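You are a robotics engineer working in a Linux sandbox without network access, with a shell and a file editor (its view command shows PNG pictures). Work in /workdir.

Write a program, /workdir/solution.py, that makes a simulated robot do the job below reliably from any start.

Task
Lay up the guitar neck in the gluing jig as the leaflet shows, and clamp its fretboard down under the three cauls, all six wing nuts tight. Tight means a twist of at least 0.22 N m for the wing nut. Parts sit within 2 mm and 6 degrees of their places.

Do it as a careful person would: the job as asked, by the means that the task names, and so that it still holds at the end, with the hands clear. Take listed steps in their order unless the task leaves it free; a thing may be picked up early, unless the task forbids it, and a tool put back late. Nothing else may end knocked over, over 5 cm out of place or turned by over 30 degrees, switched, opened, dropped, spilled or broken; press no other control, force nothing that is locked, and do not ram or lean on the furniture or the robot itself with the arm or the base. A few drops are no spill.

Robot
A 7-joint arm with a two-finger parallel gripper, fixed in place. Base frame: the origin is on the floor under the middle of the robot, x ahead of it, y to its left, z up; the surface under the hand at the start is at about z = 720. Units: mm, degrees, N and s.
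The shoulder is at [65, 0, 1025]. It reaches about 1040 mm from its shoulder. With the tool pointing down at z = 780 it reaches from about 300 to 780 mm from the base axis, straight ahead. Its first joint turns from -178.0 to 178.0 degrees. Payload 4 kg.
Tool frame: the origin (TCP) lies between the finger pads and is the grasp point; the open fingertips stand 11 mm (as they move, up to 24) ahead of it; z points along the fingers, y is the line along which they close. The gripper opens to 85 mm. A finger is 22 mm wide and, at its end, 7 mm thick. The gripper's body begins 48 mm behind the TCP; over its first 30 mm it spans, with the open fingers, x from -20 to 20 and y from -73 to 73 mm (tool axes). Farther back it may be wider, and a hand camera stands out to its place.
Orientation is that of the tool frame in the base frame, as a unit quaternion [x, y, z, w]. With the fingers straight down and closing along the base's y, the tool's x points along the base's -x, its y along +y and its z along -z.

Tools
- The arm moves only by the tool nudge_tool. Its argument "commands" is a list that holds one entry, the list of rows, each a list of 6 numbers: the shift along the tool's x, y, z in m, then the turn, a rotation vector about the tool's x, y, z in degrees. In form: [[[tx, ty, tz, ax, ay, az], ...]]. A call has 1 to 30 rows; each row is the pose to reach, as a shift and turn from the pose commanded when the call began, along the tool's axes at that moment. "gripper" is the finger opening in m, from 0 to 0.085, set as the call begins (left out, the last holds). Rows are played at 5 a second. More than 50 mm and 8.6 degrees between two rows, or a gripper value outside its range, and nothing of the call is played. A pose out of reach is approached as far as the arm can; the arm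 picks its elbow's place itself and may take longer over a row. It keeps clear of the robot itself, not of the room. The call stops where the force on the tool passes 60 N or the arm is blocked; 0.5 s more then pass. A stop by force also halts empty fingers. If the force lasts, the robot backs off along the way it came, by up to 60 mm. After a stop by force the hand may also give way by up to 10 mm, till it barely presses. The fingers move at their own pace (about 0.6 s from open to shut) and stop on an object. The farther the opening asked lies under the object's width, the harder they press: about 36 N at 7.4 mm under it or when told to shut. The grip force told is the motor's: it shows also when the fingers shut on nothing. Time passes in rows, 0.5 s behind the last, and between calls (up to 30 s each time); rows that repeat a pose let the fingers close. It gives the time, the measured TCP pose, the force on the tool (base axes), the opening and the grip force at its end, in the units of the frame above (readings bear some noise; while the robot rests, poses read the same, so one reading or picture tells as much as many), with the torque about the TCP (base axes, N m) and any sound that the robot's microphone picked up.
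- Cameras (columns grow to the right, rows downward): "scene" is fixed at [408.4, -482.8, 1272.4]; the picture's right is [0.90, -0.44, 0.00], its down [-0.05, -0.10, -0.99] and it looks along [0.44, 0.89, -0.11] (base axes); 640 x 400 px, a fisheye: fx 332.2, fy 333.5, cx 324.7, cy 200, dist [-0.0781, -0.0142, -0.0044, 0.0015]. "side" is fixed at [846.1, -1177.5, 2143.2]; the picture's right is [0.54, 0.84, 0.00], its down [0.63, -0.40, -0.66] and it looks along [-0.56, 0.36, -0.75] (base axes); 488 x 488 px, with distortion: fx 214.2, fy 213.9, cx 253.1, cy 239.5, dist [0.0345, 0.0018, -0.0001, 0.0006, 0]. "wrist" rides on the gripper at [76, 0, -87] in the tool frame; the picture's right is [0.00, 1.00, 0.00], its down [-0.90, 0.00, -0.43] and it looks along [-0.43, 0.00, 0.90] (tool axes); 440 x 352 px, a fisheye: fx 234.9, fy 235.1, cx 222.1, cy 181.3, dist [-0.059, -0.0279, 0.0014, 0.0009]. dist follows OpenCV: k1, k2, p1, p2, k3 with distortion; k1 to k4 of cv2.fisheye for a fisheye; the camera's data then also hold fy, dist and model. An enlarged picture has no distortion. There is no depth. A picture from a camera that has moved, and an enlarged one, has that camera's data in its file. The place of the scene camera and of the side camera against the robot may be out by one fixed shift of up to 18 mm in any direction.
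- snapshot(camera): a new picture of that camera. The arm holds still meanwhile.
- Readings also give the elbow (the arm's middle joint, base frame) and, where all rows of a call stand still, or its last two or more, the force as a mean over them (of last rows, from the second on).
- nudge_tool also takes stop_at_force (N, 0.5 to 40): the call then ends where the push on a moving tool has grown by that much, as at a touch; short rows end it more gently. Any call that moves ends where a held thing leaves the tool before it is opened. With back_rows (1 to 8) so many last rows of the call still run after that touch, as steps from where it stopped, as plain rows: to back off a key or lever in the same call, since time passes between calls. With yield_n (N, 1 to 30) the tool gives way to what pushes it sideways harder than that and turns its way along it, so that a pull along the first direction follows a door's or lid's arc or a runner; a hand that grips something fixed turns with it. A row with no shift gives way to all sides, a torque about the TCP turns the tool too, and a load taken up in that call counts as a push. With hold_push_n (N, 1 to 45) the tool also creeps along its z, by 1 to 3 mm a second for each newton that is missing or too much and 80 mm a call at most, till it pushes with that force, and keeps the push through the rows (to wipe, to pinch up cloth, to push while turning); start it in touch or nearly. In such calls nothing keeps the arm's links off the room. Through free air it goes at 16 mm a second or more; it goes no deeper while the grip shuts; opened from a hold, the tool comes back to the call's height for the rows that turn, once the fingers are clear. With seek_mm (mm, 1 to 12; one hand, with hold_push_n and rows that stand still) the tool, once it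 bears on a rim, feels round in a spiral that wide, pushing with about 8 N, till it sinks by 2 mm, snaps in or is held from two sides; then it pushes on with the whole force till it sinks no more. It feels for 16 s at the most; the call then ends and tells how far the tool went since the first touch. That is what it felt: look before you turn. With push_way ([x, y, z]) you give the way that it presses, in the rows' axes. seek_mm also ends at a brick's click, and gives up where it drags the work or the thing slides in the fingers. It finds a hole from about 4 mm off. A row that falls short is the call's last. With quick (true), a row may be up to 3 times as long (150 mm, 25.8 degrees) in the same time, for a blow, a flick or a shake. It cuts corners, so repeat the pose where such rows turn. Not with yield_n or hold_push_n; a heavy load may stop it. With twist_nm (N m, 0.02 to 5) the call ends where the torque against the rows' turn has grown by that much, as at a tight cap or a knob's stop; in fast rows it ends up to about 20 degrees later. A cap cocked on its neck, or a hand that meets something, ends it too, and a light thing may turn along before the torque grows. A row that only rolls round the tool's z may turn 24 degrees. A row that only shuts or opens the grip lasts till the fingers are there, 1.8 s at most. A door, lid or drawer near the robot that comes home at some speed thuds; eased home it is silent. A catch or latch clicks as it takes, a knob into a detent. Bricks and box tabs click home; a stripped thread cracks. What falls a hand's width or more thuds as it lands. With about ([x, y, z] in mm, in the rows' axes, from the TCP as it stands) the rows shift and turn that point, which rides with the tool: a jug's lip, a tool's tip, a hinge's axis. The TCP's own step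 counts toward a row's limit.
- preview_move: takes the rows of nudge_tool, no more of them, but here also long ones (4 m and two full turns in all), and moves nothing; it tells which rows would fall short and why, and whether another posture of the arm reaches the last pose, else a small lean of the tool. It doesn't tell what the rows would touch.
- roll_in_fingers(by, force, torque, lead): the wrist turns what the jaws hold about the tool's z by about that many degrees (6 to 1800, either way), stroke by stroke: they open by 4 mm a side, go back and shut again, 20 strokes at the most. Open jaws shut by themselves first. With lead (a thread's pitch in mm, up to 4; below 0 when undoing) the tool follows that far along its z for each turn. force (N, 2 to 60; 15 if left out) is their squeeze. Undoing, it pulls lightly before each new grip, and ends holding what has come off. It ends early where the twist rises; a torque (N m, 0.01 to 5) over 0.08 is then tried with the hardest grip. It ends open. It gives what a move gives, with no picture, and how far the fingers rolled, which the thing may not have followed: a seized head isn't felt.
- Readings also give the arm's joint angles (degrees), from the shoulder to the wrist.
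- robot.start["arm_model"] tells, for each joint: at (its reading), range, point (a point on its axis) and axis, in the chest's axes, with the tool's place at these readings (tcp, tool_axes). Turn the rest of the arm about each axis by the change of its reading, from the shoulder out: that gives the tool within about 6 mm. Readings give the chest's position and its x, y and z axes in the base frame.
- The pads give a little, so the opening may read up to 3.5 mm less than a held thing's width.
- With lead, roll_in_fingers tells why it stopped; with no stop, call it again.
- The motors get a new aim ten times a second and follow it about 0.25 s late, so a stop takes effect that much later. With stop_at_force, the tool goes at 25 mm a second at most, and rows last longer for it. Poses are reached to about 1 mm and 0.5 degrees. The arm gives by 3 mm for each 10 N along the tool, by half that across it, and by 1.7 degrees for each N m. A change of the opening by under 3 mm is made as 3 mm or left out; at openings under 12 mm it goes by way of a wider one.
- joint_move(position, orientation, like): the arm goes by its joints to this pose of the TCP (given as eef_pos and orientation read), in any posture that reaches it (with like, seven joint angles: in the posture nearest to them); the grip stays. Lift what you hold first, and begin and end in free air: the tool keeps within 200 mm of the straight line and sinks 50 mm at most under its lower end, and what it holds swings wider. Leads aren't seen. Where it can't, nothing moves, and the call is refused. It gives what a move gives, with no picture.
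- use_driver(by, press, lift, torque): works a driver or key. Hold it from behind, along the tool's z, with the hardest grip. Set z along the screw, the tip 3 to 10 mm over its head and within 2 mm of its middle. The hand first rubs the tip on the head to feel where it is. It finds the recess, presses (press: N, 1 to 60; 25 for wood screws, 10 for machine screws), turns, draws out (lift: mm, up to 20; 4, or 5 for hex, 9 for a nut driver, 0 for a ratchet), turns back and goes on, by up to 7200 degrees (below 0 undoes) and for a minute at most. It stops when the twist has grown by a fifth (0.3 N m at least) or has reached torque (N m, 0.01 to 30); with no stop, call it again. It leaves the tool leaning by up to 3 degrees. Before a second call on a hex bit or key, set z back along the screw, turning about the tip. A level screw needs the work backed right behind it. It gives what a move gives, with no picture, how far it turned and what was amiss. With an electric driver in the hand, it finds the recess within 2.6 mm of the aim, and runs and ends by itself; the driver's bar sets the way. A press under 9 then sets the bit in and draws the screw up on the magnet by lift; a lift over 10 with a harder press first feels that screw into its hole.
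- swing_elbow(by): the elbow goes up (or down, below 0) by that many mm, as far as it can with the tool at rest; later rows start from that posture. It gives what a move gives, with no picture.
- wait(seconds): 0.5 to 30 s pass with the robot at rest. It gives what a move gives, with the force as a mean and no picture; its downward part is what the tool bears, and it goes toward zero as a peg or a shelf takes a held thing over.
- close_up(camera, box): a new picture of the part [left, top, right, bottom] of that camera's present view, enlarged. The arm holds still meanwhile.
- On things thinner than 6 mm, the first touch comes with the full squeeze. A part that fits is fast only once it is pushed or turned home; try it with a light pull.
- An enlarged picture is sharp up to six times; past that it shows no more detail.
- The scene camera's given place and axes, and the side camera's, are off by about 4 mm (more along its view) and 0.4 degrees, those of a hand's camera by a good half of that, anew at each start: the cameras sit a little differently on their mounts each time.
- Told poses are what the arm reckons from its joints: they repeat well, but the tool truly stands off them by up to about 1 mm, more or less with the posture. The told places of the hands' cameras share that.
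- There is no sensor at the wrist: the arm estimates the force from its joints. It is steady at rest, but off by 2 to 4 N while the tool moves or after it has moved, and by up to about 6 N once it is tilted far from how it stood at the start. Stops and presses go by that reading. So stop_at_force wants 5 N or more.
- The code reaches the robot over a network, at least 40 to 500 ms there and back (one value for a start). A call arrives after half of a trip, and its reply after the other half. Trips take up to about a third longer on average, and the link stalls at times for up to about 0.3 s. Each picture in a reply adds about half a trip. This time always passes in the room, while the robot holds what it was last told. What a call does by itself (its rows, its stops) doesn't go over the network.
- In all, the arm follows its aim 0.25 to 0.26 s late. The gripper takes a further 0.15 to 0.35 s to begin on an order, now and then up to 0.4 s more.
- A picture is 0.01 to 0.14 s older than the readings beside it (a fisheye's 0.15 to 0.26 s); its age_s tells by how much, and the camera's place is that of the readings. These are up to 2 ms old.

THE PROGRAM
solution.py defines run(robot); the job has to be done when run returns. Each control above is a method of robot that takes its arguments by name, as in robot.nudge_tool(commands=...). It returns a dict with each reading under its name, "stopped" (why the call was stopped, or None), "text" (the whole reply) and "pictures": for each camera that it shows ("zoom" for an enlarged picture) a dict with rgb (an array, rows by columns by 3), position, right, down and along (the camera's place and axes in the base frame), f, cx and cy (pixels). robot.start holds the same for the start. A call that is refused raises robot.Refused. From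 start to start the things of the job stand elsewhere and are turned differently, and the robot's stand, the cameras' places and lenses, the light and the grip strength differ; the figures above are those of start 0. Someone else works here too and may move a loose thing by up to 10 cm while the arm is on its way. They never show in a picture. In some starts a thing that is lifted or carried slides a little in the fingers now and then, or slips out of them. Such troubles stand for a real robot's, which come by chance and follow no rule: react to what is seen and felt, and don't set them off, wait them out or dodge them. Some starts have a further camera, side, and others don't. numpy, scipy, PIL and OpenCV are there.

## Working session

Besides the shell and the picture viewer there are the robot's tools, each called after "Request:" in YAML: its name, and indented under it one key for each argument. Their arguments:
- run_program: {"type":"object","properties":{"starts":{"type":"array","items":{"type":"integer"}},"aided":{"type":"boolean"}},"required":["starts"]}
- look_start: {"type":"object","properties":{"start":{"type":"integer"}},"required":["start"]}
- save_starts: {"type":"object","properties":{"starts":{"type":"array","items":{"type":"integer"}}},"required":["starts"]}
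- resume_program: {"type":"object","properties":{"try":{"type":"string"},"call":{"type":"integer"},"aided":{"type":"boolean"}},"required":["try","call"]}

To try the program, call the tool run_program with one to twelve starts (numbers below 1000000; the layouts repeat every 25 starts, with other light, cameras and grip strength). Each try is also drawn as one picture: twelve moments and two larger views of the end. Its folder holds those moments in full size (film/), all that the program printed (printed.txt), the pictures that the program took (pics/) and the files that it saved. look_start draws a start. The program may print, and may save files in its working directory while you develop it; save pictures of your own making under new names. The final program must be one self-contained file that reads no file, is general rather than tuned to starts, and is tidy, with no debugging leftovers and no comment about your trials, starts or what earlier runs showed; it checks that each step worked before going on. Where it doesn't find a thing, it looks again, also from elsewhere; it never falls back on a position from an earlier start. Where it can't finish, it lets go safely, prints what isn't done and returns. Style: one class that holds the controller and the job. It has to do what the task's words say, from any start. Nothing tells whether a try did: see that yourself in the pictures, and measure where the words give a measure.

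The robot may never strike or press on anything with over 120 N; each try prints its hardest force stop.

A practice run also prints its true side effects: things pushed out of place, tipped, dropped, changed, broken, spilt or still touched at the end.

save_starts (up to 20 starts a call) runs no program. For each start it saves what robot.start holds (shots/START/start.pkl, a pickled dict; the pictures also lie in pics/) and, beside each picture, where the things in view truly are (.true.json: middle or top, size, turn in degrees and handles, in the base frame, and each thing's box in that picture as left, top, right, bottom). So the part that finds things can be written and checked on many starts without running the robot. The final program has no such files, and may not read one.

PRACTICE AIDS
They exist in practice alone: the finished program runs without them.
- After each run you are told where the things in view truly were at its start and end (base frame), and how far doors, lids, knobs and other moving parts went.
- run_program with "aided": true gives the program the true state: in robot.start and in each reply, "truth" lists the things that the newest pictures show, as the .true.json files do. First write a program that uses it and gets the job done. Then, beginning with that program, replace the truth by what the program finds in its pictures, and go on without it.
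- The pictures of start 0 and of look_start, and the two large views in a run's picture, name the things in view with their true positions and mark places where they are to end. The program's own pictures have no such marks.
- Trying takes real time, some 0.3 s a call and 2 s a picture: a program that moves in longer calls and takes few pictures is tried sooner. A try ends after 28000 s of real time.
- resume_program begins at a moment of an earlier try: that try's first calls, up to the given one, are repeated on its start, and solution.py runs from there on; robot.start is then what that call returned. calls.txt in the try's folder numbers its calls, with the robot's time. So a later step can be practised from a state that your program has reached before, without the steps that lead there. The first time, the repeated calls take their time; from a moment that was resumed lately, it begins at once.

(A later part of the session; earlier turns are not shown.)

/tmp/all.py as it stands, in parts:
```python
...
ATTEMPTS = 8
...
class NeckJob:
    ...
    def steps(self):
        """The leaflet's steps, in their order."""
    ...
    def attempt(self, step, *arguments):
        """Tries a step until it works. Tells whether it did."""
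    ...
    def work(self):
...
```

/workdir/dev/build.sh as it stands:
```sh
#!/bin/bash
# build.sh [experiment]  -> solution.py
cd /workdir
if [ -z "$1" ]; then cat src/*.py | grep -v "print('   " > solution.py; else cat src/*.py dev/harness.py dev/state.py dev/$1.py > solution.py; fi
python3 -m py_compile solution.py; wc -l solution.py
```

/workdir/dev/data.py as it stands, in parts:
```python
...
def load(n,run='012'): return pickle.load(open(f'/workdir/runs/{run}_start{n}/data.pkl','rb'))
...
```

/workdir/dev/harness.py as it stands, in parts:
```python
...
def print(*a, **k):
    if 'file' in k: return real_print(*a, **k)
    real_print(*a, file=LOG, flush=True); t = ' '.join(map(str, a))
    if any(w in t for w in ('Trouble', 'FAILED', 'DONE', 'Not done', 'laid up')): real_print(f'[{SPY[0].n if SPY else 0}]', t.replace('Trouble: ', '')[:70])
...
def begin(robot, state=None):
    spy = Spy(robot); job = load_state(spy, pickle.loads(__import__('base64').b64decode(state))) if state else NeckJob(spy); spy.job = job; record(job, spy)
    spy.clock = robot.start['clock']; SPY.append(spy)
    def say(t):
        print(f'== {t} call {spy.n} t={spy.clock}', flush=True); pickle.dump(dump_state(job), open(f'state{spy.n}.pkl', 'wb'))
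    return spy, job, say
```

```bash
cd /workdir; cat > dev/exp_i.py <<'EOF'
def run(robot):
    global ATTEMPTS; ATTEMPTS = 2
    spy, job, say = begin(robot); attempt = job.attempt
    def a(step, *args):
        ok = attempt(step, *args); say(step.__name__); return ok
    job.attempt = a; steps = job.steps(); job.steps = lambda: steps[:9]
    try: job.work()
    except Exception: traceback.print_exc(file=__import__('sys').stdout)
EOF
dev/build.sh exp_i; for n in 15 16 18 19; do echo $n $(ls runs/047_start$n/pics/*.png | wc -l) $(ls runs/047_start$n/pics/*.png | sed 's/.*\///;s/_.*//' | tr '\n' ' ' | cut -c1-500); done
```

```text
1808 solution.py
15 612 000 000 000 002 005 007 010 012 015 019 021 024 027 037 040 042 045 047 050 052 055 058 060 063 065 068 093 095 098 1000 1002 1004 1006 1009 100 1011 1013 1015 1017 1019 1021 1023 1025 1027 1029 102 1031 1033 1035 1037 1039 1041 1043 1045 1047 1049 1051 1053 1055 1057 1059 1062 1064 1066 1068 1070 1072 1074 1076 1078 1080 1082 1084 1086 1088 1090 1092 1094 1096 1098 1100 1102 1104 1106 1108 1110 1112 1114 1116 1119 1121 1123 1125 1127 1129 1131 1133 1135 1137 1139 1141 1143 1145 1147 1149 1151 1
16 121 000 000 000 005 009 011 014 016 019 022 024 027 029 040 042 045 047 049 052 054 057 060 062 064 067 069 094 096 099 101 103 127 130 132 134 136 160 162 164 166 168 186 189 191 197 199 202 204 206 208 210 212 215 217 219 224 226 229 231 233 235 237 239 242 244 246 251 253 255 258 260 262 264 266 268 271 273 278 280 282 284 286 289 291 293 295 297 299 305 307 309 311 313 315 317 319 322 324 326 331 333 335 337 339 342 344 346 348 350 352 358 360 362 364 366 368 370 372 374 377 379
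18 465 000 000 000 003 006 008 011 013 016 020 023 025 028 039 041 044 046 049 051 054 058 061 063 065 068 071 096 098 1000 1002 1004 1006 1008 1010 1012 1016 1018 101 1020 1024 1028 1031 1033 1035 1039 103 1041 1043 1045 1047 1049 1051 1054 1056 105 1060 1065 1067 1069 1071 1073 1075 1077 1080 1082 1086 1090 1093 1095 1097 1099 1101 1103 1105 1107 1109 1111 1113 1115 1117 1120 1124 1128 1130 1132 1134 1136 1138 1140 1142 1144 1146 1148 1150 1152 1154 1156 1158 1161 1165 1169 1172 1175 1177 1181 1183 1
19 107 000 000 000 002 005 007 010 012 015 018 020 023 026 036 039 041 044 046 049 051 054 057 059 062 064 067 087 090 092 094 096 099 101 103 106 108 110 112 116 123 125 127 129 131 134 136 138 141 143 145 147 149 156 158 160 163 165 167 169 171 174 176 178 180 182 190 192 194 196 198 201 203 205 213 215 217 219 221 224 226 228 231 233 235 237 239 249 251 253 255 257 259 261 263 271 273 275 277 279 281 283 286 288 290 292 295 297
```

Request:
run_program:
  starts: [21,19,16,18,15]
  aided: true

```text
start 21: the program ran to its end; ended at 9 s after 8 calls; force stops 0; side effects: none; picture: runs/049_start21/film.png
truly, at the start (base frame, mm): truss rod middle [316.0, 359.0, 733.0], turned -45.0 degrees; carbon strip middle [340.0, 383.0, 733.0], turned -45.0 degrees; carbon strip middle [364.0, 407.0, 733.0], turned -45.0 degrees; slotted fretboard middle [276.0, 319.0, 731.0], turned -45.0 degrees; bone nut middle [578.0, 192.0, 726.0], turned -147.0 degrees; cork-faced caul middle [508.0, 126.0, 729.0], turned -37.0 degrees; cork-faced caul middle [555.0, 99.0, 729.0], turned -49.0 degrees; cork-faced caul middle [606.0, 29.0, 729.0], turned -22.0 degrees; wing nut middle [188.0, 575.0, 727.0], turned -147.0 degrees; wing nut middle [187.0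, 766.0, 727.0], turned 12.0 degrees; wing nut middle [103.0, 659.0, 727.0], turned -123.0 degrees; wing nut middle [23.0, 669.0, 727.0], turned -12.0 degrees; wing nut middle [13.0, 540.0, 727.0], turned -120.0 degrees; wing nut middle [47.0, 485.0, 727.0], turned -104.0 degrees
truly, at the end (base frame, mm): truss rod middle [316.0, 359.0, 733.0], turned -45.0 degrees; carbon strip middle [340.0, 383.0, 733.0], turned -45.0 degrees; carbon strip middle [364.0, 407.0, 733.0], turned -45.0 degrees; slotted fretboard middle [276.0, 319.0, 731.0], turned -45.0 degrees; bone nut middle [578.0, 192.0, 726.0], turned -147.0 degrees; cork-faced caul middle [508.0, 126.0, 729.0], turned -37.0 degrees; cork-faced caul middle [555.0, 99.0, 729.0], turned -49.0 degrees; cork-faced caul middle [606.0, 29.0, 729.0], turned -22.0 degrees; wing nut middle [188.0, 575.0, 727.0], turned -147.0 degrees; wing nut middle [187.0, 766.0, 727.0], turned 12.0 degrees; wing nut middle [103.0, 659.0, 727.0], turned -123.0 degrees; wing nut middle [23.0, 669.0, 727.0], turned -12.0 degrees; wing nut middle [13.0, 540.0, 727.0], turned -120.0 degrees; wing nut middle [47.0, 485.0, 727.0], turned -104.0 degrees
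[2] the arm was stopped on its way.
[4] the arm was stopped on its way.
[6] the arm was stopped on its way.
[8] the arm was stopped on its way.
[8] Not done: finding the jig, the truss rod, a carbon strip, a carbon str

start 19: the program ran to its end; ended at 482 s after 230 calls; force stops 0; side effects: none; picture: runs/049_start19/film.png
truly, at the start (base frame, mm): truss rod middle [316.0, 429.0, 733.0], turned -45.0 degrees; carbon strip middle [340.0, 453.0, 733.0], turned -45.0 degrees; carbon strip middle [364.0, 477.0, 733.0], turned -45.0 degrees; slotted fretboard middle [276.0, 390.0, 731.0], turned -45.0 degrees; bone nut middle [696.0, 263.0, 726.0], turned 82.0 degrees; cork-faced caul middle [549.0, 281.0, 729.0], turned -121.0 degrees; cork-faced caul middle [582.0, 105.0, 729.0], turned 123.0 degrees; cork-faced caul middle [516.0, 161.0, 729.0], turned 130.0 degrees; wing nut middle [-37.0, 633.0, 727.0], turned -41.0 degrees; wing nut middle [146.0, 643.0, 729.0], turned -155.0 degrees; wing nut middle [24.0, 749.0, 727.0], turned -65.0 degrees; wing nut middle [104.0, 779.0, 727.0], turned 16.0 degrees; wing nut middle [-18.0, 692.0, 727.0], turned 117.0 degrees; wing nut middle [58.0, 566.0, 726.0], turned -76.0 degrees
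truly, at the end (base frame, mm): truss rod middle [483.0, 495.0, 755.0], turned -45.0 degrees; carbon strip middle [482.0, 476.0, 755.0], turned -45.0 degrees; carbon strip middle [502.0, 495.0, 755.0], turned -45.0 degrees; slotted fretboard middle [491.0, 487.0, 763.0], turned -45.0 degrees; bone nut middle [327.0, 651.0, 763.0], turned 135.0 degrees; cork-faced caul middle [606.0, 372.0, 775.0], turned -45.0 degrees; cork-faced caul middle [365.0, 612.0, 775.0], turned 135.0 degrees; cork-faced caul middle [486.0, 492.0, 775.0], turned 135.0 degrees; wing nut middle [-37.0, 633.0, 727.0], turned -41.0 degrees; wing nut middle [146.0, 643.0, 729.0], turned -155.0 degrees; wing nut middle [24.0, 749.0, 727.0], turned -65.0 degrees; wing nut middle [104.0, 779.0, 727.0], turned 16.0 degrees; wing nut middle [-18.0, 692.0, 727.0], turned 117.0 degrees; wing nut middle [58.0, 566.0, 726.0], turned -76.0 degrees
truly, parts that move: tool box lid turns from 0 (shut) to 105 (open) degrees: -0 at the start, -0 to -0 on the way, -0 at the end
[230] The neck is laid up, and all six wing nuts are tight.

start 16: the program ran to its end; ended at 378 s after 187 calls; force stops 0; side effects: none; picture: runs/049_start16/film.png
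truly, at the start (base frame, mm): truss rod middle [422.0, 323.0, 733.0], turned -45.0 degrees; carbon strip middle [446.0, 347.0, 733.0], turned -45.0 degrees; carbon strip middle [470.0, 371.0, 733.0], turned -45.0 degrees; slotted fretboard middle [383.0, 283.0, 731.0], turned -45.0 degrees; bone nut middle [576.0, 305.0, 726.0], turned 43.0 degrees; cork-faced caul middle [645.0, 133.0, 729.0], turned -45.0 degrees; cork-faced caul middle [700.0, 64.0, 729.0], turned 145.0 degrees; cork-faced caul middle [770.0, 22.0, 729.0], turned 161.0 degrees; wing nut middle [272.0, 695.0, 727.0], turned -131.0 degrees; wing nut middle [141.0, 706.0, 727.0], turned 138.0 degrees; wing nut middle [297.0, 542.0, 727.0], turned -43.0 degrees; wing nut middle [213.0, 650.0, 727.0], turned 134.0 degrees; wing nut middle [178.0, 564.0, 728.0], turned -39.0 degrees; wing nut middle [132.0, 650.0, 727.0], turned -139.0 degrees
truly, at the end (base frame, mm): truss rod middle [589.0, 389.0, 755.0], turned -45.0 degrees; carbon strip middle [588.0, 369.0, 755.0], turned -45.0 degrees; carbon strip middle [608.0, 389.0, 755.0], turned -45.0 degrees; slotted fretboard middle [597.0, 381.0, 763.0], turned -45.0 degrees; bone nut middle [576.0, 305.0, 726.0], turned 43.0 degrees; cork-faced caul middle [645.0, 133.0, 729.0], turned -45.0 degrees; cork-faced caul middle [700.0, 64.0, 729.0], turned 145.0 degrees; cork-faced caul middle [770.0, 22.0, 729.0], turned 161.0 degrees; wing nut middle [272.0, 695.0, 727.0], turned -131.0 degrees; wing nut middle [141.0, 706.0, 727.0], turned 138.0 degrees; wing nut middle [297.0, 542.0, 727.0], turned -43.0 degrees; wing nut middle [213.0, 650.0, 727.0], turned 134.0 degrees; wing nut middle [178.0, 564.0, 728.0], turned -39.0 degrees; wing nut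 middle [132.0, 650.0, 727.0], turned -139.0 degrees
[159] the fingers did not get down beside the bone nut.
[184] the fingers did not get down beside the bone nut.
[187] Not done: the bone nut, a caul, a caul, a caul.

start 18: the program ran to its end; ended at 926 s after 410 calls; force stops 0; side effects: none; picture: runs/049_start18/film.png
truly, at the start (base frame, mm): truss rod middle [427.0, 80.0, 733.0], turned -90.0 degrees; carbon strip middle [461.0, 80.0, 733.0], turned -90.0 degrees; carbon strip middle [495.0, 80.0, 733.0], turned -90.0 degrees; slotted fretboard middle [371.0, 80.0, 731.0], turned -90.0 degrees; bone nut middle [309.0, -155.0, 726.0], turned -177.0 degrees; cork-faced caul middle [619.0, -330.0, 729.0], turned -122.0 degrees; cork-faced caul middle [412.0, -269.0, 729.0], turned -70.0 degrees; cork-faced caul middle [451.0, -347.0, 729.0], turned 79.0 degrees; wing nut middle [307.0, 225.0, 727.0], turned -61.0 degrees; wing nut middle [330.0, 370.0, 727.0], turned 71.0 degrees; wing nut middle [465.0, 452.0, 727.0], turned 109.0 degrees; wing nut middle [402.0, 523.0, 727.0], turned 73.0 degrees; wing nut middle [532.0, 521.0, 727.0], turned 34.0 degrees; wing nut middle [540.0, 452.0, 727.0], turned 148.0 degrees
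truly, at the end (base frame, mm): truss rod middle [591.0, 9.0, 755.0], turned -90.0 degrees; carbon strip middle [577.0, -4.0, 755.0], turned -90.0 degrees; carbon strip middle [605.0, -5.0, 755.0], turned -90.0 degrees; slotted fretboard middle [591.0, -4.0, 763.0], turned -90.0 degrees; bone nut middle [309.0, -155.0, 726.0], turned -177.0 degrees; cork-faced caul middle [619.0, -330.0, 729.0], turned -122.0 degrees; cork-faced caul middle [412.0, -269.0, 729.0], turned -70.0 degrees; cork-faced caul middle [451.0, -347.0, 729.0], turned 79.0 degrees; wing nut middle [307.0, 225.0, 727.0], turned -61.0 degrees; wing nut middle [330.0, 370.0, 727.0], turned 71.0 degrees; wing nut middle [465.0, 452.0, 727.0], turned 109.0 degrees; wing nut middle [402.0, 523.0, 727.0], turned 73.0 degrees; wing nut middle [532.0, 521.0, 727.0], turned 34.0 degrees; wing nut middle [540.0, 452.0, 727.0], turned 148.0 degrees; leaflet middle [796.0, 99.0, 853.0], turned -86.0 degrees
truly, parts that move: tool box lid turns from 0 (shut) to 105 (open) degrees: -0 at the start, -0 to -0 on the way, -0 at the end; right tool box catch turns from 0 (shut) to 100 (open) degrees: -0 at the start, -0 to -0 on the way, -0 at the end
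[272] no bone nut was found.
[407] no bone nut was found.
[410] Not done: the bone nut, a caul, a caul, a caul.

start 15: the program ran to its end; ended at 898 s after 483 calls; force stops 0; side effects: none; picture: runs/049_start15/film.png
truly, at the start (base frame, mm): truss rod middle [245.0, 429.0, 733.0], turned -45.0 degrees; carbon strip middle [270.0, 453.0, 733.0], turned -45.0 degrees; carbon strip middle [294.0, 477.0, 733.0], turned -45.0 degrees; slotted fretboard middle [206.0, 390.0, 731.0], turned -45.0 degrees; bone nut middle [448.0, 278.0, 726.0], turned -175.0 degrees; cork-faced caul middle [672.0, 249.0, 729.0], turned 165.0 degrees; cork-faced caul middle [440.0, 186.0, 729.0], turned 120.0 degrees; cork-faced caul middle [534.0, 121.0, 729.0], turned 4.0 degrees; wing nut middle [-82.0, 739.0, 727.0], turned 119.0 degrees; wing nut middle [76.0, 721.0, 727.0], turned -33.0 degrees; wing nut middle [118.0, 829.0, 727.0], turned 179.0 degrees; wing nut middle [94.0, 614.0, 727.0], turned 42.0 degrees; wing nut middle [8.0, 661.0, 728.0], turned -61.0 degrees; wing nut middle [0.0, 553.0, 727.0], turned 65.0 degrees
truly, at the end (base frame, mm): truss rod middle [412.0, 494.0, 755.0], turned -45.0 degrees; carbon strip middle [411.0, 475.0, 755.0], turned -45.0 degrees; carbon strip middle [431.0, 495.0, 755.0], turned -45.0 degrees; slotted fretboard middle [421.0, 486.0, 763.0], turned -45.0 degrees; bone nut middle [255.0, 650.0, 763.0], turned 135.0 degrees; cork-faced caul middle [672.0, 249.0, 729.0], turned 165.0 degrees; cork-faced caul middle [295.0, 612.0, 775.0], turned 135.0 degrees; cork-faced caul middle [534.0, 121.0, 729.0], turned 4.0 degrees; wing nut middle [-82.0, 739.0, 727.0], turned 119.0 degrees; wing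 nut middle [76.0, 721.0, 727.0], turned -33.0 degrees; wing nut middle [118.0, 829.0, 727.0], turned 179.0 degrees; wing nut middle [94.0, 614.0, 727.0], turned 42.0 degrees; wing nut middle [8.0, 661.0, 728.0], turned -61.0 degrees; wing nut middle [0.0, 553.0, 727.0], turned 65.0 degrees; leaflet middle [483.0, 728.0, 853.0], turned -39.0 degrees
truly, parts that move: tool box lid turns from 0 (shut) to 105 (open) degrees: -0 at the start, -0 to -0 on the way, -0 at the end; right tool box catch turns from 0 (shut) to 100 (open) degrees: -0 at the start, -0 to -0 on the way, -0 at the end
[340] no caul was found.
[482] no caul was found.
[483] Not done: a caul, a caul.
```

```bash
cd /workdir/runs; cat 049_start21/moves.txt | cut -c1-500; cat ../dev/mv.sh; echo; ../dev/mv.sh 049_start16 145 162 260; grep -n "settle\|Trouble" 049_start16/log.txt | tail -8
```

```text
1 1.2 nudge_tool {'commands': 13, 'gripper': 0.085} p [-61.0, 419.8, 376.9] F [-1.3, -1.2, 1.2] T [0.11, -0.07, -0.19] gap 85.2 0.1 [91, 18, -22, 77, 7, 86, 65] stopped in row 3: the arm was blocked (arm near the robot's body); the commanded pose is now the measured one ['stops so far: 1', "stopped in row 3: the arm was blocked (arm near the robot's body); the commanded pose is now the measured one"]
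2 2.4 nudge_tool {'commands': 13} p [-61.6, 420.8, 376.1] F [-0.9, -0.9, 0.4] T [0.07, -0.11, -0.09] gap 85.2 0.1 [91, 18, -22, 77, 7, 85, 64] stopped in row 3: the arm was blocked (arm near the robot's body); the commanded pose is now the measured one ['stops so far: 2', "stopped in row 3: the arm was blocked (arm near the robot's body); the commanded pose is now the measured one"]
3 3.6 nudge_tool {'commands': 13, 'gripper': 0.085} p [-61.9, 423.0, 375.1] F [0.8, -1.5, 0.5] T [0.17, 0.22, -0.08] gap 85.2 0.0 [91, 18, -22, 77, 7, 85, 62] stopped in row 3: the arm was blocked (arm near the robot's body); the commanded pose is now the measured one ['stops so far: 3', "stopped in row 3: the arm was blocked (arm near the robot's body); the commanded pose is now the measured one"]
4 4.8 nudge_tool {'commands': 12} p [-62.2, 425.4, 373.8] F [0.0, -0.6, 0.4] T [0.07, 0.1, -0.07] gap 85.2 0.0 [91, 18, -22, 78, 7, 84, 59] stopped in row 3: the arm was blocked (arm near the robot's body); the commanded pose is now the measured one ['stops so far: 4', "stopped in row 3: the arm was blocked (arm near the robot's body); the commanded pose is now the measured one"]
5 5.8 nudge_tool {'commands': 12, 'gripper': 0.085} p [-62.3, 425.4, 373.6] F [0.1, -0.7, 0.4] T [0.09, 0.09, -0.1] gap 85.2 0.0 [91, 18, -22, 78, 7, 84, 59] stopped in row 2: the arm was blocked (arm near the robot's body); the commanded pose is now the measured one ['stops so far: 5', "stopped in row 2: the arm was blocked (arm near the robot's body); the commanded pose is now the measured one"]
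6 6.8 nudge_tool {'commands': 12} p [-62.3, 425.3, 373.7] F [0.1, -0.7, 0.4] T [0.07, 0.09, -0.09] gap 85.2 0.1 [91, 18, -22, 78, 7, 84, 59] stopped in row 2: the arm was blocked (arm near the robot's body); the commanded pose is now the measured one ['stops so far: 6', "stopped in row 2: the arm was blocked (arm near the robot's body); the commanded pose is now the measured one"]
7 7.8 nudge_tool {'commands': 12, 'gripper': 0.085} p [-62.3, 425.4, 373.6] F [0.0, -0.7, 0.3] T [0.1, 0.09, -0.09] gap 85.2 0.1 [91, 18, -22, 78, 7, 84, 59] stopped in row 2: the arm was blocked (arm near the robot's body); the commanded pose is now the measured one ['stops so far: 7', "stopped in row 2: the arm was blocked (arm near the robot's body); the commanded pose is now the measured one"]
8 8.8 nudge_tool {'commands': 12} p [-62.3, 425.4, 373.6] F [0.0, -0.8, 0.4] T [0.09, 0.08, -0.09] gap 85.2 0.0 [91, 18, -22, 78, 7, 84, 59] stopped in row 2: the arm was blocked (arm near the robot's body); the commanded pose is now the measured one ['stops so far: 8', "stopped in row 2: the arm was blocked (arm near the robot's body); the commanded pose is now the measured one"]
#!/bin/bash
# mv.sh run from to [width]
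awk -v a=$2 -v b=$3 '$1>=a && $1<=b' /workdir/runs/$1/moves.txt | sed -E "s/nudge_tool//; s/'commands'/n/; s/'stop_at_force'/saf/; s/'gripper'/g/; s/np.float64\(([0-9.]{1,6})[0-9]*\)/\1/g; s/'mean force: \[[^]]*\]',? ?//; s/ None \[\]//; s/, /,/g" | grep -v close_up | cut -c1-${4:-200}

145 299.6  {n: 1,g: 0.0628} p [27.6,0.6,62.2] F [-2.4,2.3,1.3] T [-0.27,-0.45,-0.01] gap 62.8 0.0 [37,63,9,52,-9,66,-74]
146 301.0  {n: 4} p [27.6,0.4,93.9] F [-1.3,2.1,1.9] T [-0.07,-0.31,-0.1] gap 62.8 0.1 [37,60,10,50,-9,70,-74]
147 304.8  {n: 16,g: 0.0} p [-194.9,-0.1,86.3] F [-2.6,0.2,0.4] T [0.16,-0.48,-0.13] gap 0.0 21.2 [50,60,-8,52,7,68,-12]
148 306.8  {n: 7,saf: 18.0} p [-195.1,0.1,70.0] F [-4.0,0.2,7.1] T [-0.11,-0.44,-0.14] gap 0.0 19.1 [50,62,-8,53,8,66,-12]
149 308.0  {n: 3} p [-194.7,0.2,86.7] F [-1.0,1.7,0.1] T [-0.05,-0.25,-0.18] gap 0.0 21.8 [50,60,-8,52,7,68,-12]
150 311.7  {n: 15,g: 0.0} p [213.0,5.4,87.6] F [-0.9,1.7,2.2] T [-0.06,-0.16,-0.09] gap 0.0 21.6 [18,63,-3,46,3,61,-1]
151 313.6  {n: 7,saf: 18.0} p [212.8,6.1,71.7] F [-4.5,-0.4,5.5] T [0.06,-0.34,-0.11] gap 0.0 18.9 [18,64,-3,46,4,59,-1]
152 314.8  {n: 3} p [213.0,6.3,87.6] F [-2.9,1.9,1.2] T [-0.1,-0.53,-0.24] gap 0.0 21.8 [18,64,-3,46,3,61,-1]
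153 317.8  {n: 10,g: 0.085} p [31.1,-126.0,106.8] F [-3.2,1.8,-0.3] T [0.0,-0.46,-0.1] gap 85.2 0.0 [27,39,-6,96,6,35,-5]
155 321.1  {n: 13,g: 0.085} p [129.9,-149.8,75.8] F [-0.4,0.5,1.4] T [0.11,-0.06,-0.03] gap 85.2 0.0 [-16,55,-39,90,9,39,76]
157 325.6  {n: 13,g: 0.0580} p [45.9,-79.0,61.2] F [0.3,-0.2,1.8] T [0.22,-0.14,-0.06] gap 58.0 0.1 [25,54,-10,74,10,54,6]
159 328.0  {n: 6,saf: 12} p [45.3,-78.8,31.6] F [-1.6,0.7,3.8] T [-0.12,-0.2,-0.08] gap 58.4 0.5 [25,56,-10,74,11,50,6]
160 329.2  {n: 1,g: 0.0684} p [45.3,-79.1,29.9] F [-0.8,1.2,3.4] T [0.07,-0.25,-0.1] gap 68.4 0.1 [25,56,-10,74,11,50,6]
161 330.8  {n: 5} p [45.4,-79.5,70.5] F [-2.2,2.8,1.9] T [-0.24,-0.37,-0.03] gap 68.4 0.1 [25,53,-10,73,10,54,6]
162 333.6  {n: 11,g: 0.085} p [289.0,-69.5,240.9] F [-0.9,2.3,1.6] T [-0.25,-0.16,-0.1] gap 85.2 0.0 [4,55,-15,37,6,81,33]
2:  [52] settle truss rod at [ -65.8 -164.1   13. ] tilt 1 share 0.91 score 0.84
9:  [80] settle carbon strip at [-75.4 -96.   11.6] tilt 2 share 0.88 score 0.52
16:  [108] settle carbon strip at [ -74.7 -130.1    9.2] tilt 1 share 0.89 score 0.57
23:  [136] settle fretboard at [ -75.  -220.3   11.2] tilt 1 share 0.99 score 0.89
27:  [156] settle bone nut at [ 46.6 -67.7   6.4] tilt 0 share 1.00 score 0.92
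28:Trouble: the fingers did not get down beside the bone nut.
29:  [181] settle bone nut at [ 46.8 -67.7   6.6] tilt 0 share 1.00 score 0.91
30:Trouble: the fingers did not get down beside the bone nut.
```

```bash
cd /workdir/runs; grep "settle\|Trouble\|==" 049_start18/log.txt | sed -n 9,40p;  echo; grep "settle\|Trouble\|==" 049_start15/log.txt | sed -n 9,50p
```

```text
== lay_board call 152 t=341.0
  [158] settle bone nut at [ 160.1 -282.1    6.8] tilt 0 share 0.90 score 0.49
  [182] settle bone nut at [ 159.8 -282.3    6.9] tilt 0 share 0.90 score 0.50
  [188] settle bone nut at [-178.  -286.4   -5.8] tilt 90 share 0.80 score 0.42
  [188] settle bone nut at [-138.7 -286.4   -5.6] tilt 90 share 0.82 score 0.42
  [192] settle bone nut at [-76.5   4.6  41.8] tilt 0 share 0.42 score 0.49
  [192] settle bone nut at [-76.8   4.8  41.9] tilt 0 share 0.42 score 0.48
  [196] settle bone nut at [-137.     5.8   43.7] tilt 0 share 0.41 score 0.44
  [196] settle bone nut at [-135.8    4.5   43.6] tilt 0 share 0.43 score 0.49
  [219] settle bone nut at [ 160.4 -282.2    6.7] tilt 0 share 0.90 score 0.48
  [226] settle bone nut at [-137.     5.5   41.8] tilt 0 share 0.41 score 0.47
  [226] settle bone nut at [-136.4    4.7   41.8] tilt 0 share 0.42 score 0.49
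  [230] settle bone nut at [-323.9  -34.5   45.5] tilt 90 share 0.10 score 0.30
  [230] settle bone nut at [-326.8    5.1   44.5] tilt 90 share 0.07 score 0.21
  [236] settle bone nut at [ -44.4 -286.1   -4.3] tilt 90 share 0.80 score 0.46
  [236] settle bone nut at [ -18.3 -285.1   -1.4] tilt 90 share 0.42 score 0.38
  [258] settle bone nut at [ 391.  -309.5    9.7] tilt 0 share 0.02 score -0.00
  [263] settle bone nut at [ 160.  -282.3    6.8] tilt 0 share 0.89 score 0.49
  [268] settle bone nut at [ 377.  -302.9   -3.4] tilt 90 share 0.07 score -0.00
  [268] settle bone nut at [ 338.6 -285.9   -3.5] tilt 90 share 0.81 score 0.17
  [272] settle bone nut at [ 368.7 -302.4   -1.9] tilt 90 share 0.06 score -0.00
  [272] settle bone nut at [ 325.7 -285.9   -2.9] tilt 90 share 0.81 score 0.19
Trouble: no bone nut was found.
  [296] settle bone nut at [ 160.  -282.4    7.2] tilt 0 share 0.90 score 0.50
  [319] settle bone nut at [ 159.8 -282.2    6.8] tilt 0 share 0.90 score 0.49
  [325] settle bone nut at [-137.2    5.4   41.9] tilt 0 share 0.41 score 0.47
  [325] settle bone nut at [-136.     4.2   41.9] tilt 0 share 0.43 score 0.50
  [329] settle bone nut at [-76.9   4.8  40.9] tilt 0 share 0.42 score 0.49
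  [329] settle bone nut at [-77.1   5.1  40.9] tilt 0 share 0.42 score 0.48
  [333] settle bone nut at [-178.4 -286.7   -7. ] tilt 90 share 0.79 score 0.43
  [333] settle bone nut at [-135.9 -286.7   -6.9] tilt 90 share 0.81 score 0.43
  [353] settle bone nut at [-136.2    5.1   43.1] tilt 0 share 0.42 score 0.48

== lay_board call 152 t=321.3
  [157] settle bone nut at [ 175.2 -127.1    5.7] tilt 0 share 0.90 score 0.71
== stand_bone call 175 t=364.0
  [179] settle caul at [ 423.2 -281.2   14.5] tilt 175 share 0.06 score 0.00
  [179] settle caul at [ 421.6 -280.     7.8] tilt 171 share 0.14 score 0.00
  [199] settle caul at [ 425.  -280.1   19.3] tilt 90 share 0.05 score 0.04
  [203] settle caul at [ 234.7 -198.1    8.5] tilt 0 share 0.96 score 0.48
== lay_caul call 216 t=439.3
  [220] settle caul at [ 424.6 -281.2   16. ] tilt 90 share 0.04 score 0.04
  [220] settle caul at [ 415.7 -278.1    2.7] tilt 178 share 0.11 score 0.00
  [240] settle caul at [ 423.1 -282.7   15.6] tilt 178 share 0.05 score 0.00
  [240] settle caul at [ 420.7 -282.     0.5] tilt 180 share 0.14 score 0.00
  [244] settle caul at [ 395.  -295.3   -4.6] tilt 90 share 0.07 score -0.00
  [244] settle caul at [ 436.7 -305.8    1.2] tilt 19 share 0.04 score 0.05
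  [248] settle caul at [ 397.3 -285.9  -14.5] tilt 90 share 0.14 score 0.00
  [252] settle caul at [354.8  10.1   9.1] tilt 0 share 1.00 score 0.32
  [256] settle caul at [ 345.4 -176.7    2.1] tilt 0 share 0.92 score 0.31
  [260] settle caul at [ 398.9 -265.5   14.6] tilt 168 share 0.04 score 0.00
  [260] settle caul at [ 429.3 -297.4    8. ] tilt 9 share 0.04 score 0.08
  [280] settle caul at [ 419.5 -288.2    9.4] tilt 166 share 0.14 score 0.00
  [280] settle caul at [ 432.5 -310.4   -1.4] tilt 8 share 0.03 score 0.07
  [284] settle caul at [ 407.7 -307.     6.2] tilt 90 share 0.09 score -0.01
  [284] settle caul at [ 436.2 -309.     0.7] tilt 27 share 0.04 score 0.05
  [288] settle caul at [ 436.5 -305.5   -6.3] tilt 161 share 0.15 score 0.00
  [288] settle caul at [ 433.9 -301.8   -2.2] tilt 180 share 0.14 score 0.00
  [292] settle caul at [ 369.2 -311.4   21.1] tilt 90 share 0.05 score 0.07
  [292] settle caul at [ 436.7 -303.5    9.1] tilt 90 share 0.03 score 0.05
  [296] settle caul at [ 429.4 -244.5    4. ] tilt 2 share 0.03 score 0.03
  [296] settle caul at [ 439.8 -288.4    1.8] tilt 17 share 0.07 score 0.06
  [300] settle caul at [354.8  10.2   8.2] tilt 0 share 1.00 score 0.30
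  [320] settle caul at [ 426.  -286.4   16.3] tilt 171 share 0.04 score 0.00
  [320] settle caul at [ 434.6 -306.    10.8] tilt 19 share 0.04 score 0.07
  [324] settle caul at [ 409.5 -304.3   10.1] tilt 90 share 0.10 score -0.00
  [328] settle caul at [ 370.8 -312.5   19.5] tilt 90 share 0.06 score 0.06
  [332] settle caul at [ 404.1 -276.9    6.7] tilt 171 share 0.03 score 0.00
  [336] settle caul at [ 347.1 -178.4   10.1] tilt 1 share 0.41 score 0.07
  [340] settle caul at [-325.5    3.    35.2] tilt 1 share 0.70 score 0.44
  [340] settle caul at [-325.6   -3.2   35.3] tilt 1 share 0.69 score 0.45
Trouble: no caul was found.
  [360] settle caul at [ 422.3 -279.4   16.9] tilt 158 share 0.12 score 0.00
  [360] settle caul at [ 419.6 -280.3    3.3] tilt 179 share 0.13 score 0.00
  [380] settle caul at [ 423.1 -278.5   19. ] tilt 90 share 0.04 score 0.02
```

```bash
cd /workdir/runs; grep -l "robot's body" */moves.txt; grep -h "stopped in\|stopped" */moves.txt | grep -o "stopped[^;(]*([^)]*)" | sed -E 's/[0-9.]+/N/g' | sort | uniq -c | sort -rn | head; sed -n 50,135p 047_start19/calls.txt | tr '\n' ';' | sed 's/nudge_tool/n/g; s/close_up/C/g; s/ s / /g'; echo; ../dev/mv.sh 049_start19 52 76 170; grep -v settle 049_start19/log.txt | head -20
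cat > ../dev/pics.py <<'EOF'
import sys,cv2,glob,numpy as np
run=sys.argv[1]; ims=[]; S=int(sys.argv[2])
for c in sys.argv[3:]:
    f=glob.glob(f'/workdir/runs/{run}/pics/{int(c):03d}_*.png')[0]; im=cv2.resize(cv2.imread(f),(S,S),interpolation=cv2.INTER_AREA); cv2.putText(im,c,(5,25),0,0.8,(0,0,255),2); ims.append(im)
k=min(len(ims),1500//S)
while len(ims)%k: ims.append(ims[0]*0)
cv2.imwrite('/tmp/a.png',np.vstack([np.hstack(ims[i:i+k]) for i in range(0,len(ims),k)]))
EOF
python3 ../dev/pics.py 047_start19 370 59 62 64 67 106 108 110 112 116 143 145 149
```

```text
027_start28/moves.txt
027_start31/moves.txt
027_start35/moves.txt
049_start21/moves.txt
     20 stopped in row N: the arm was blocked (arm near the robot's body)
      8 stopped in row N: the force on the tool passed its limit at N N (the readings are from after the stop)
      4 stopped in row N: the arm was blocked (hand on something outside)
50 112.5 C;51 117.7 n;52 117.8 C;53 120.3 n;54 121.5 n;55 122.9 n;56 126.2 n;57 132.4 n;58 134.2 n;59 140.7 n;60 141.7 n;61 143.1 n;62 146.9 n;63 148.9 n;64 150.1 n;65 151.2 n;66 152.8 n;67 155.6 n;68 155.8 C;69 158.5 n;70 158.6 C;71 161.1 n;72 161.4 C;73 163.9 n;74 164.0 C;75 166.3 n;76 166.4 C;77 169.0 n;78 169.1 C;79 171.6 n;80 171.8 C;81 174.5 n;82 174.6 C;83 196.7 n;84 196.8 C;85 198.6 n;86 198.7 C;87 201.8 n;88 201.9 C;89 203.7 n;90 203.8 C;91 209.3 n;92 211.7 swing_elbow;93 212.0 C;94 214.4 n;95 215.8 n;96 216.8 n;97 218.5 n;98 222.1 n;99 222.2 C;100 224.9 n;101 225.1 C;102 227.7 n;103 227.8 C;104 230.3 n;105 230.4 C;106 232.7 n;107 232.8 C;108 235.8 n;109 235.9 C;110 238.4 n;111 238.6 C;112 241.3 n;113 241.4 C;114 262.1 n;115 262.2 C;116 264.0 n;117 264.1 C;118 267.2 n;119 267.4 C;120 269.1 n;121 269.2 C;122 274.7 n;123 274.8 C;124 277.2 n;125 278.5 n;126 279.7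 n;127 281.3 n;128 285.0 n;129 285.1 C;130 287.8 n;131 287.9 C;132 290.4 n;133 290.6 C;134 293.1 n;135 293.2 C;
53 119.1  {n: 6,saf: 12} p [-100.9,-164.3,35.5] F [2.1,-2.1,0.3] T [0.31,0.39,0.05] gap 19.6 0.1 [64,47,4,94,-4,39,-104]
54 120.3  {n: 1,g: 0.0} p [-100.9,-164.1,35.6] F [2.3,-1.9,0.4] T [0.33,0.44,0.06] gap 6.0 39.1 [64,47,4,94,-4,39,-104]
55 121.8  {n: 4} p [-100.6,-164.4,60.7] F [1.1,1.9,-0.5] T [-0.31,0.19,0.02] gap 6.0 39.6 [64,45,4,93,-4,42,-104]
56 125.0  {n: 13} p [-34.0,-0.5,83.6] F [0.8,1.6,-1.2] T [-0.23,0.29,-0.04] gap 6.0 39.2 [51,60,2,54,-5,66,-93]
57 131.2  {n: 28,saf: 25} p [-33.5,-0.1,74.6] F [0.5,0.1,-1.4] T [-0.08,0.27,0.0] gap 6.0 39.2 [51,60,2,54,-5,65,-93]
58 133.0  {n: 6,saf: 25} p [-26.0,0.2,75.2] F [-3.2,3.0,-1.6] T [-0.27,0.04,-0.14] gap 6.0 39.4 [50,60,2,54,-5,65,-92]
59 139.2  {n: 28,saf: 25} p [-29.1,0.5,64.7] F [1.0,1.3,0.1] T [-0.33,0.21,-0.03] gap 6.0 38.7 [53,61,3,54,-4,65,-94]
60 140.5  {n: 1,g: 0.018} p [-29.2,0.4,64.7] F [1.0,1.4,0.6] T [-0.32,0.15,0.01] gap 17.9 0.0 [53,61,3,54,-4,65,-94]
61 141.9  {n: 4} p [-29.3,-0.2,99.3] F [-0.9,2.5,0.1] T [-0.45,-0.03,-0.04] gap 17.9 0.0 [53,59,3,52,-4,69,-94]
62 145.7  {n: 16,g: 0.0} p [5.6,0.7,79.6] F [0.5,0.6,1.9] T [-0.17,0.13,0.05] gap 0.0 32.2 [43,61,-14,54,13,66,-10]
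63 147.7  {n: 7,saf: 18.0} p [5.7,-0.2,64.2] F [-2.8,-1.0,7.4] T [-0.15,-0.17,0.11] gap 0.0 32.1 [43,62,-14,55,13,65,-10]
64 148.9  {n: 3} p [5.7,0.1,80.4] F [1.7,0.8,1.1] T [-0.02,0.34,-0.02] gap 0.0 31.3 [43,60,-14,54,13,66,-10]
65 151.4  {n: 9,g: 0.0} p [181.1,-0.3,80.1] F [1.4,1.5,0.7] T [-0.17,0.33,0.08] gap 0.0 31.9 [28,63,-15,49,14,70,5]
66 153.4  {n: 7,saf: 18.0} p [181.1,0.6,64.0] F [-1.7,0.3,6.1] T [-0.25,0.14,0.03] gap 0.0 31.6 [28,64,-15,50,14,68,5]
67 154.6  {n: 3} p [181.1,0.1,80.5] F [0.0,0.8,-0.5] T [-0.15,0.14,0.05] gap 0.0 32.0 [28,63,-15,49,14,69,5]
68 157.8  {n: 13,g: 0.0} p [-169.3,-0.5,79.8] F [-0.1,2.8,0.0] T [-0.47,0.16,0.05] gap 0.0 32.1 [60,66,-12,41,12,74,-23]
69 159.8  {n: 7,saf: 18.0} p [-169.5,-0.0,64.3] F [-1.9,-1.2,7.4] T [-0.24,0.0,0.06] gap 0.0 32.2 [60,67,-12,42,12,72,-23]
70 161.1  {n: 3} p [-169.2,-0.3,79.9] F [-0.1,1.6,-1.0] T [-0.28,-0.1,0.11] gap 0.0 31.8 [60,66,-12,41,12,74,-23]
71 163.7  {n: 8,g: 0.085} p [-247.1,-155.0,128.5] F [-0.6,-0.2,2.2] T [-0.07,-0.04,0.03] gap 85.2 0.0 [72,42,-11,85,18,47,-46]
73 165.6  {n: 5,g: 0.085} p [-246.6,-176.6,113.6] F [0.6,1.3,1.2] T [-0.36,0.19,0.05] gap 85.2 0.1 [86,38,2,102,30,27,-65]
75 168.6  {n: 11,g: 0.085} p [93.6,-154.6,129.1] F [0.8,0.8,0.8] T [-0.23,0.17,0.09] gap 85.2 0.0 [27,34,-18,103,16,35,-8]
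== measure_up call 26 t=54.8
   along 4 1.19
   short 0.19 bite 5.6 pitch 0.7
   feel 39.9
   feel 39.8
   feel 40.1
== lay_bar call 70 t=161.1
   along 4 0.17
   short 0.36 bite 6.5 pitch 1.3
   feel 39.8
   feel 39.8
   feel 39.7
== lay_bar call 98 t=219.1
   along 4 0.3
   short 0.26 bite 5.2 pitch 0.8
   feel 40.1
   feel 39.9
   feel 40.2
== lay_bar call 127 t=279.4
   feel 46.2
```

View /tmp/a.png

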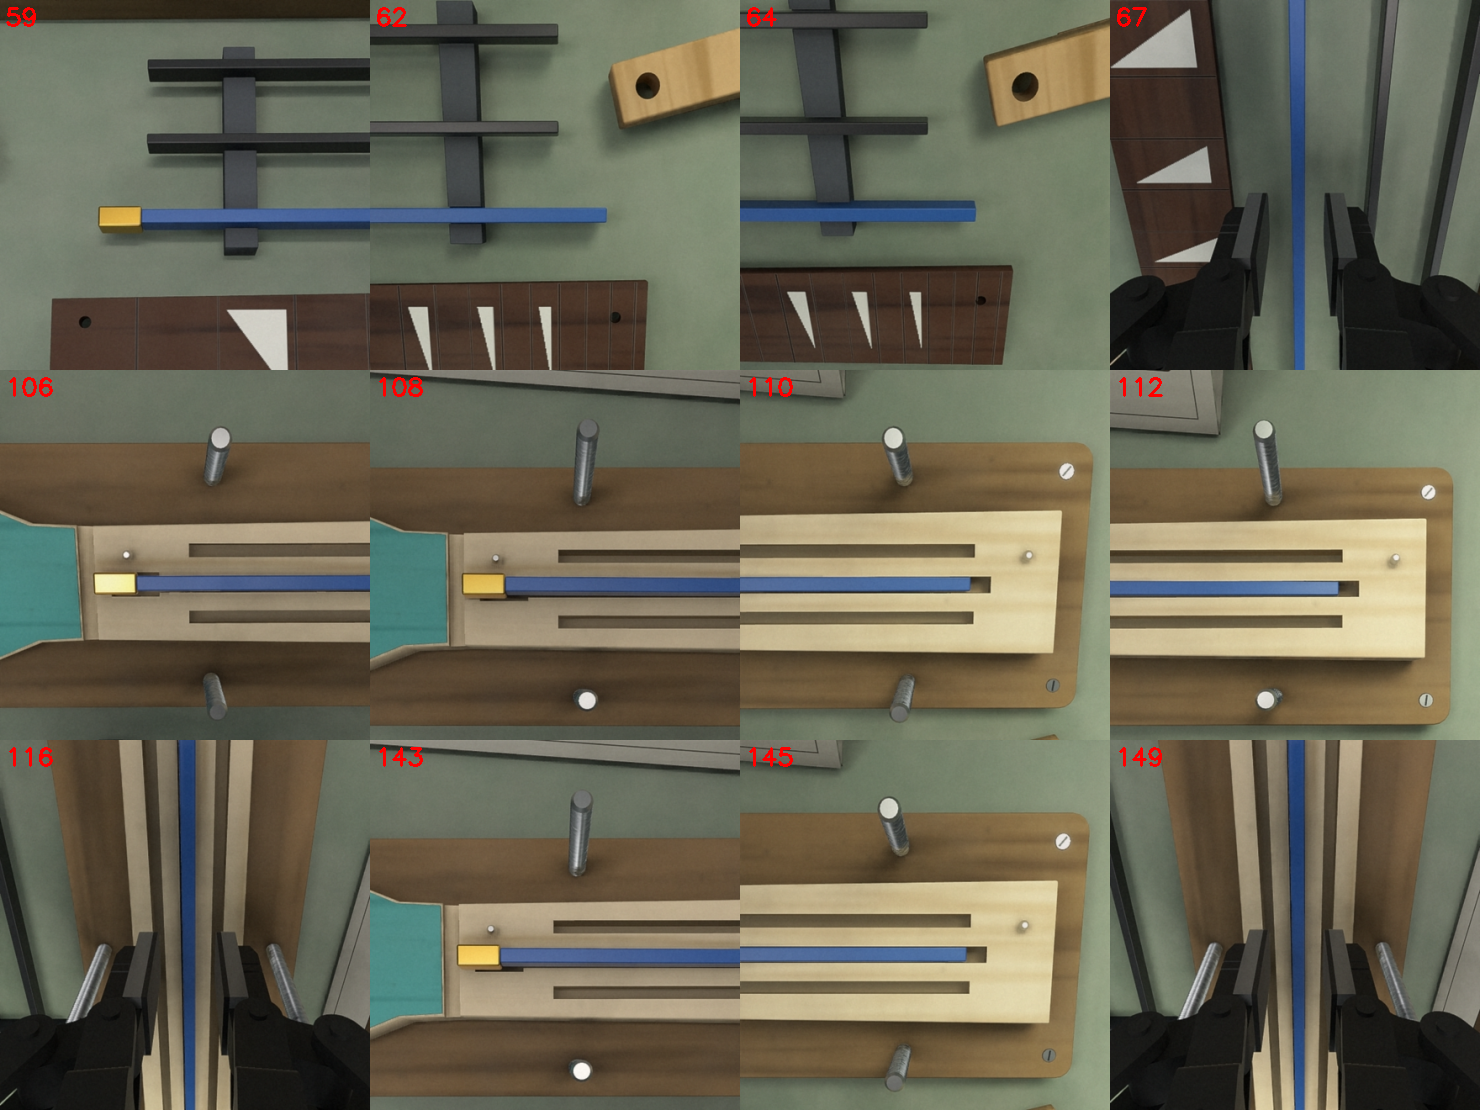

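```bash
cd /workdir; python3 - <<'EOF'
import pickle
S=pickle.load(open('runs/049_start19/state26.pkl','rb'))
open('solution.py','w').write(f'''import numpy as np
F=np.array({S[0]['frame'].tolist()})
def run(robot):
    s=robot.start; I=np.linalg.inv(F)
    print((I@np.r_[s['eef_pos'],1])[:3].round(1), (I[:3,:3]@s['wrist_force']).round(1), s['ft_torque'], s['finger_gap'], s['stopped'])
    o=robot.snapshot(camera='wrist')
    t=o['truth']; t=t['things'] if isinstance(t,dict) else t
    print([((I@np.r_[q['centre'],1])[:3].round(1).tolist(),q['tilt']) for q in t if 'rod' in q['name']])
''')
EOF
grep -h "robot's body" runs/027_start*/moves.txt | cut -c1-190
```

```text
82 74.0 nudge_tool {'commands': 15, 'gripper': 0.085} p [244.1, 20.6, 298.3] F [0.0, 0.7, 0.1] T [0.0, -0.03, 0.03] gap 85.1 0.1 [110, -43, 34, 131, 34, 91, 115] None ["out of reach, approac
548 1253.3 nudge_tool {'commands': 9, 'gripper': 0.085} p [-485.9, -258.0, 242.1] F [1.1, -2.1, -1.5] T [0.41, 0.14, -0.21] gap 84.7 0.1 [103, 38, -3, 68, 11, 69, -64] stopped in row 3: the 
738 1631.7 nudge_tool {'commands': 9, 'gripper': 0.085} p [-379.9, -259.1, 242.4] F [1.6, 0.9, 1.1] T [-0.18, 0.23, -0.01] gap 85.1 0.0 [101, 36, 8, 73, 3, 65, -51] stopped in row 6: the arm
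```

Request:
resume_program:
  try: "047_start19"
  call: 57
  aided: true

```text
start 19: the program ran to its end; ended at 133 s after 1 calls; force stops 0; side effects: neck rod is still touched; picture: runs/050_start19/film.png
truly, at the start (base frame, mm): truss rod middle [316.0, 429.0, 733.0], turned -45.0 degrees; carbon strip middle [340.0, 453.0, 733.0], turned -45.0 degrees; carbon strip middle [364.0, 477.0, 733.0], turned -45.0 degrees; slotted fretboard middle [276.0, 390.0, 731.0], turned -45.0 degrees; bone nut middle [696.0, 263.0, 726.0], turned 82.0 degrees; cork-faced caul middle [549.0, 281.0, 729.0], turned -121.0 degrees; cork-faced caul middle [582.0, 105.0, 729.0], turned 123.0 degrees; cork-faced caul middle [516.0, 161.0, 729.0], turned 130.0 degrees; wing nut middle [-37.0, 633.0, 727.0], turned -41.0 degrees; wing nut middle [146.0, 643.0, 729.0], turned -155.0 degrees; wing nut middle [24.0, 749.0, 727.0], turned -65.0 degrees; wing nut middle [104.0, 779.0, 727.0], turned 16.0 degrees; wing nut middle [-18.0, 692.0, 727.0], turned 117.0 degrees; wing nut middle [58.0, 566.0, 726.0], turned -76.0 degrees
truly, at the end (base frame, mm): truss rod middle [479.0, 499.0, 771.0], turned -45.0 degrees; carbon strip middle [340.0, 453.0, 733.0], turned -45.0 degrees; carbon strip middle [364.0, 477.0, 733.0], turned -45.0 degrees; slotted fretboard middle [276.0, 390.0, 731.0], turned -45.0 degrees; cork-faced caul middle [549.0, 281.0, 729.0], turned -121.0 degrees; cork-faced caul middle [582.0, 105.0, 729.0], turned 123.0 degrees; cork-faced caul middle [516.0, 161.0, 729.0], turned 130.0 degrees; wing nut middle [-37.0, 633.0, 727.0], turned -41.0 degrees; wing nut middle [146.0, 643.0, 729.0], turned -155.0 degrees; wing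 nut middle [24.0, 749.0, 727.0], turned -65.0 degrees; wing nut middle [104.0, 779.0, 727.0], turned 16.0 degrees; wing nut middle [-18.0, 692.0, 727.0], turned 117.0 degrees; wing nut middle [58.0, 566.0, 726.0], turned -76.0 degrees; leaflet middle [579.0, 671.0, 853.0], turned -49.0 degrees
[-33.2   0.3  75.6] [-1.2  0.6 -0.9] [-0.22, 0.06, 0.02] 6.0 None
[([-8.3, 0.3, 51.6], 3)]
```

Request:
resume_program:
  try: "047_start19"
  call: 58
  aided: true

```text
start 19: the program ran to its end; ended at 134 s after 1 calls; force stops 0; side effects: neck rod is still touched; picture: runs/051_start19/film.png
truly, at the start (base frame, mm): truss rod middle [316.0, 429.0, 733.0], turned -45.0 degrees; carbon strip middle [340.0, 453.0, 733.0], turned -45.0 degrees; carbon strip middle [364.0, 477.0, 733.0], turned -45.0 degrees; slotted fretboard middle [276.0, 390.0, 731.0], turned -45.0 degrees; bone nut middle [696.0, 263.0, 726.0], turned 82.0 degrees; cork-faced caul middle [549.0, 281.0, 729.0], turned -121.0 degrees; cork-faced caul middle [582.0, 105.0, 729.0], turned 123.0 degrees; cork-faced caul middle [516.0, 161.0, 729.0], turned 130.0 degrees; wing nut middle [-37.0, 633.0, 727.0], turned -41.0 degrees; wing nut middle [146.0, 643.0, 729.0], turned -155.0 degrees; wing nut middle [24.0, 749.0, 727.0], turned -65.0 degrees; wing nut middle [104.0, 779.0, 727.0], turned 16.0 degrees; wing nut middle [-18.0, 692.0, 727.0], turned 117.0 degrees; wing nut middle [58.0, 566.0, 726.0], turned -76.0 degrees
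truly, at the end (base frame, mm): truss rod middle [479.0, 498.0, 772.0], turned -45.0 degrees; carbon strip middle [340.0, 453.0, 733.0], turned -45.0 degrees; carbon strip middle [364.0, 477.0, 733.0], turned -45.0 degrees; slotted fretboard middle [276.0, 390.0, 731.0], turned -45.0 degrees; cork-faced caul middle [549.0, 281.0, 729.0], turned -121.0 degrees; cork-faced caul middle [582.0, 105.0, 729.0], turned 123.0 degrees; cork-faced caul middle [516.0, 161.0, 729.0], turned 130.0 degrees; wing nut middle [-37.0, 633.0, 727.0], turned -41.0 degrees; wing nut middle [146.0, 643.0, 729.0], turned -155.0 degrees; wing nut middle [24.0, 749.0, 727.0], turned -65.0 degrees; wing nut middle [104.0, 779.0, 727.0], turned 16.0 degrees; wing nut middle [-18.0, 692.0, 727.0], turned 117.0 degrees; wing nut middle [58.0, 566.0, 726.0], turned -76.0 degrees; leaflet middle [579.0, 671.0, 853.0], turned -49.0 degrees
[-33.   -0.3  76.8] [-11.   -0.5  -0.1] [-0.18, 0.09, -0.18] 6.0 None
[([-7.6, -0.4, 52.6], 3)]
```

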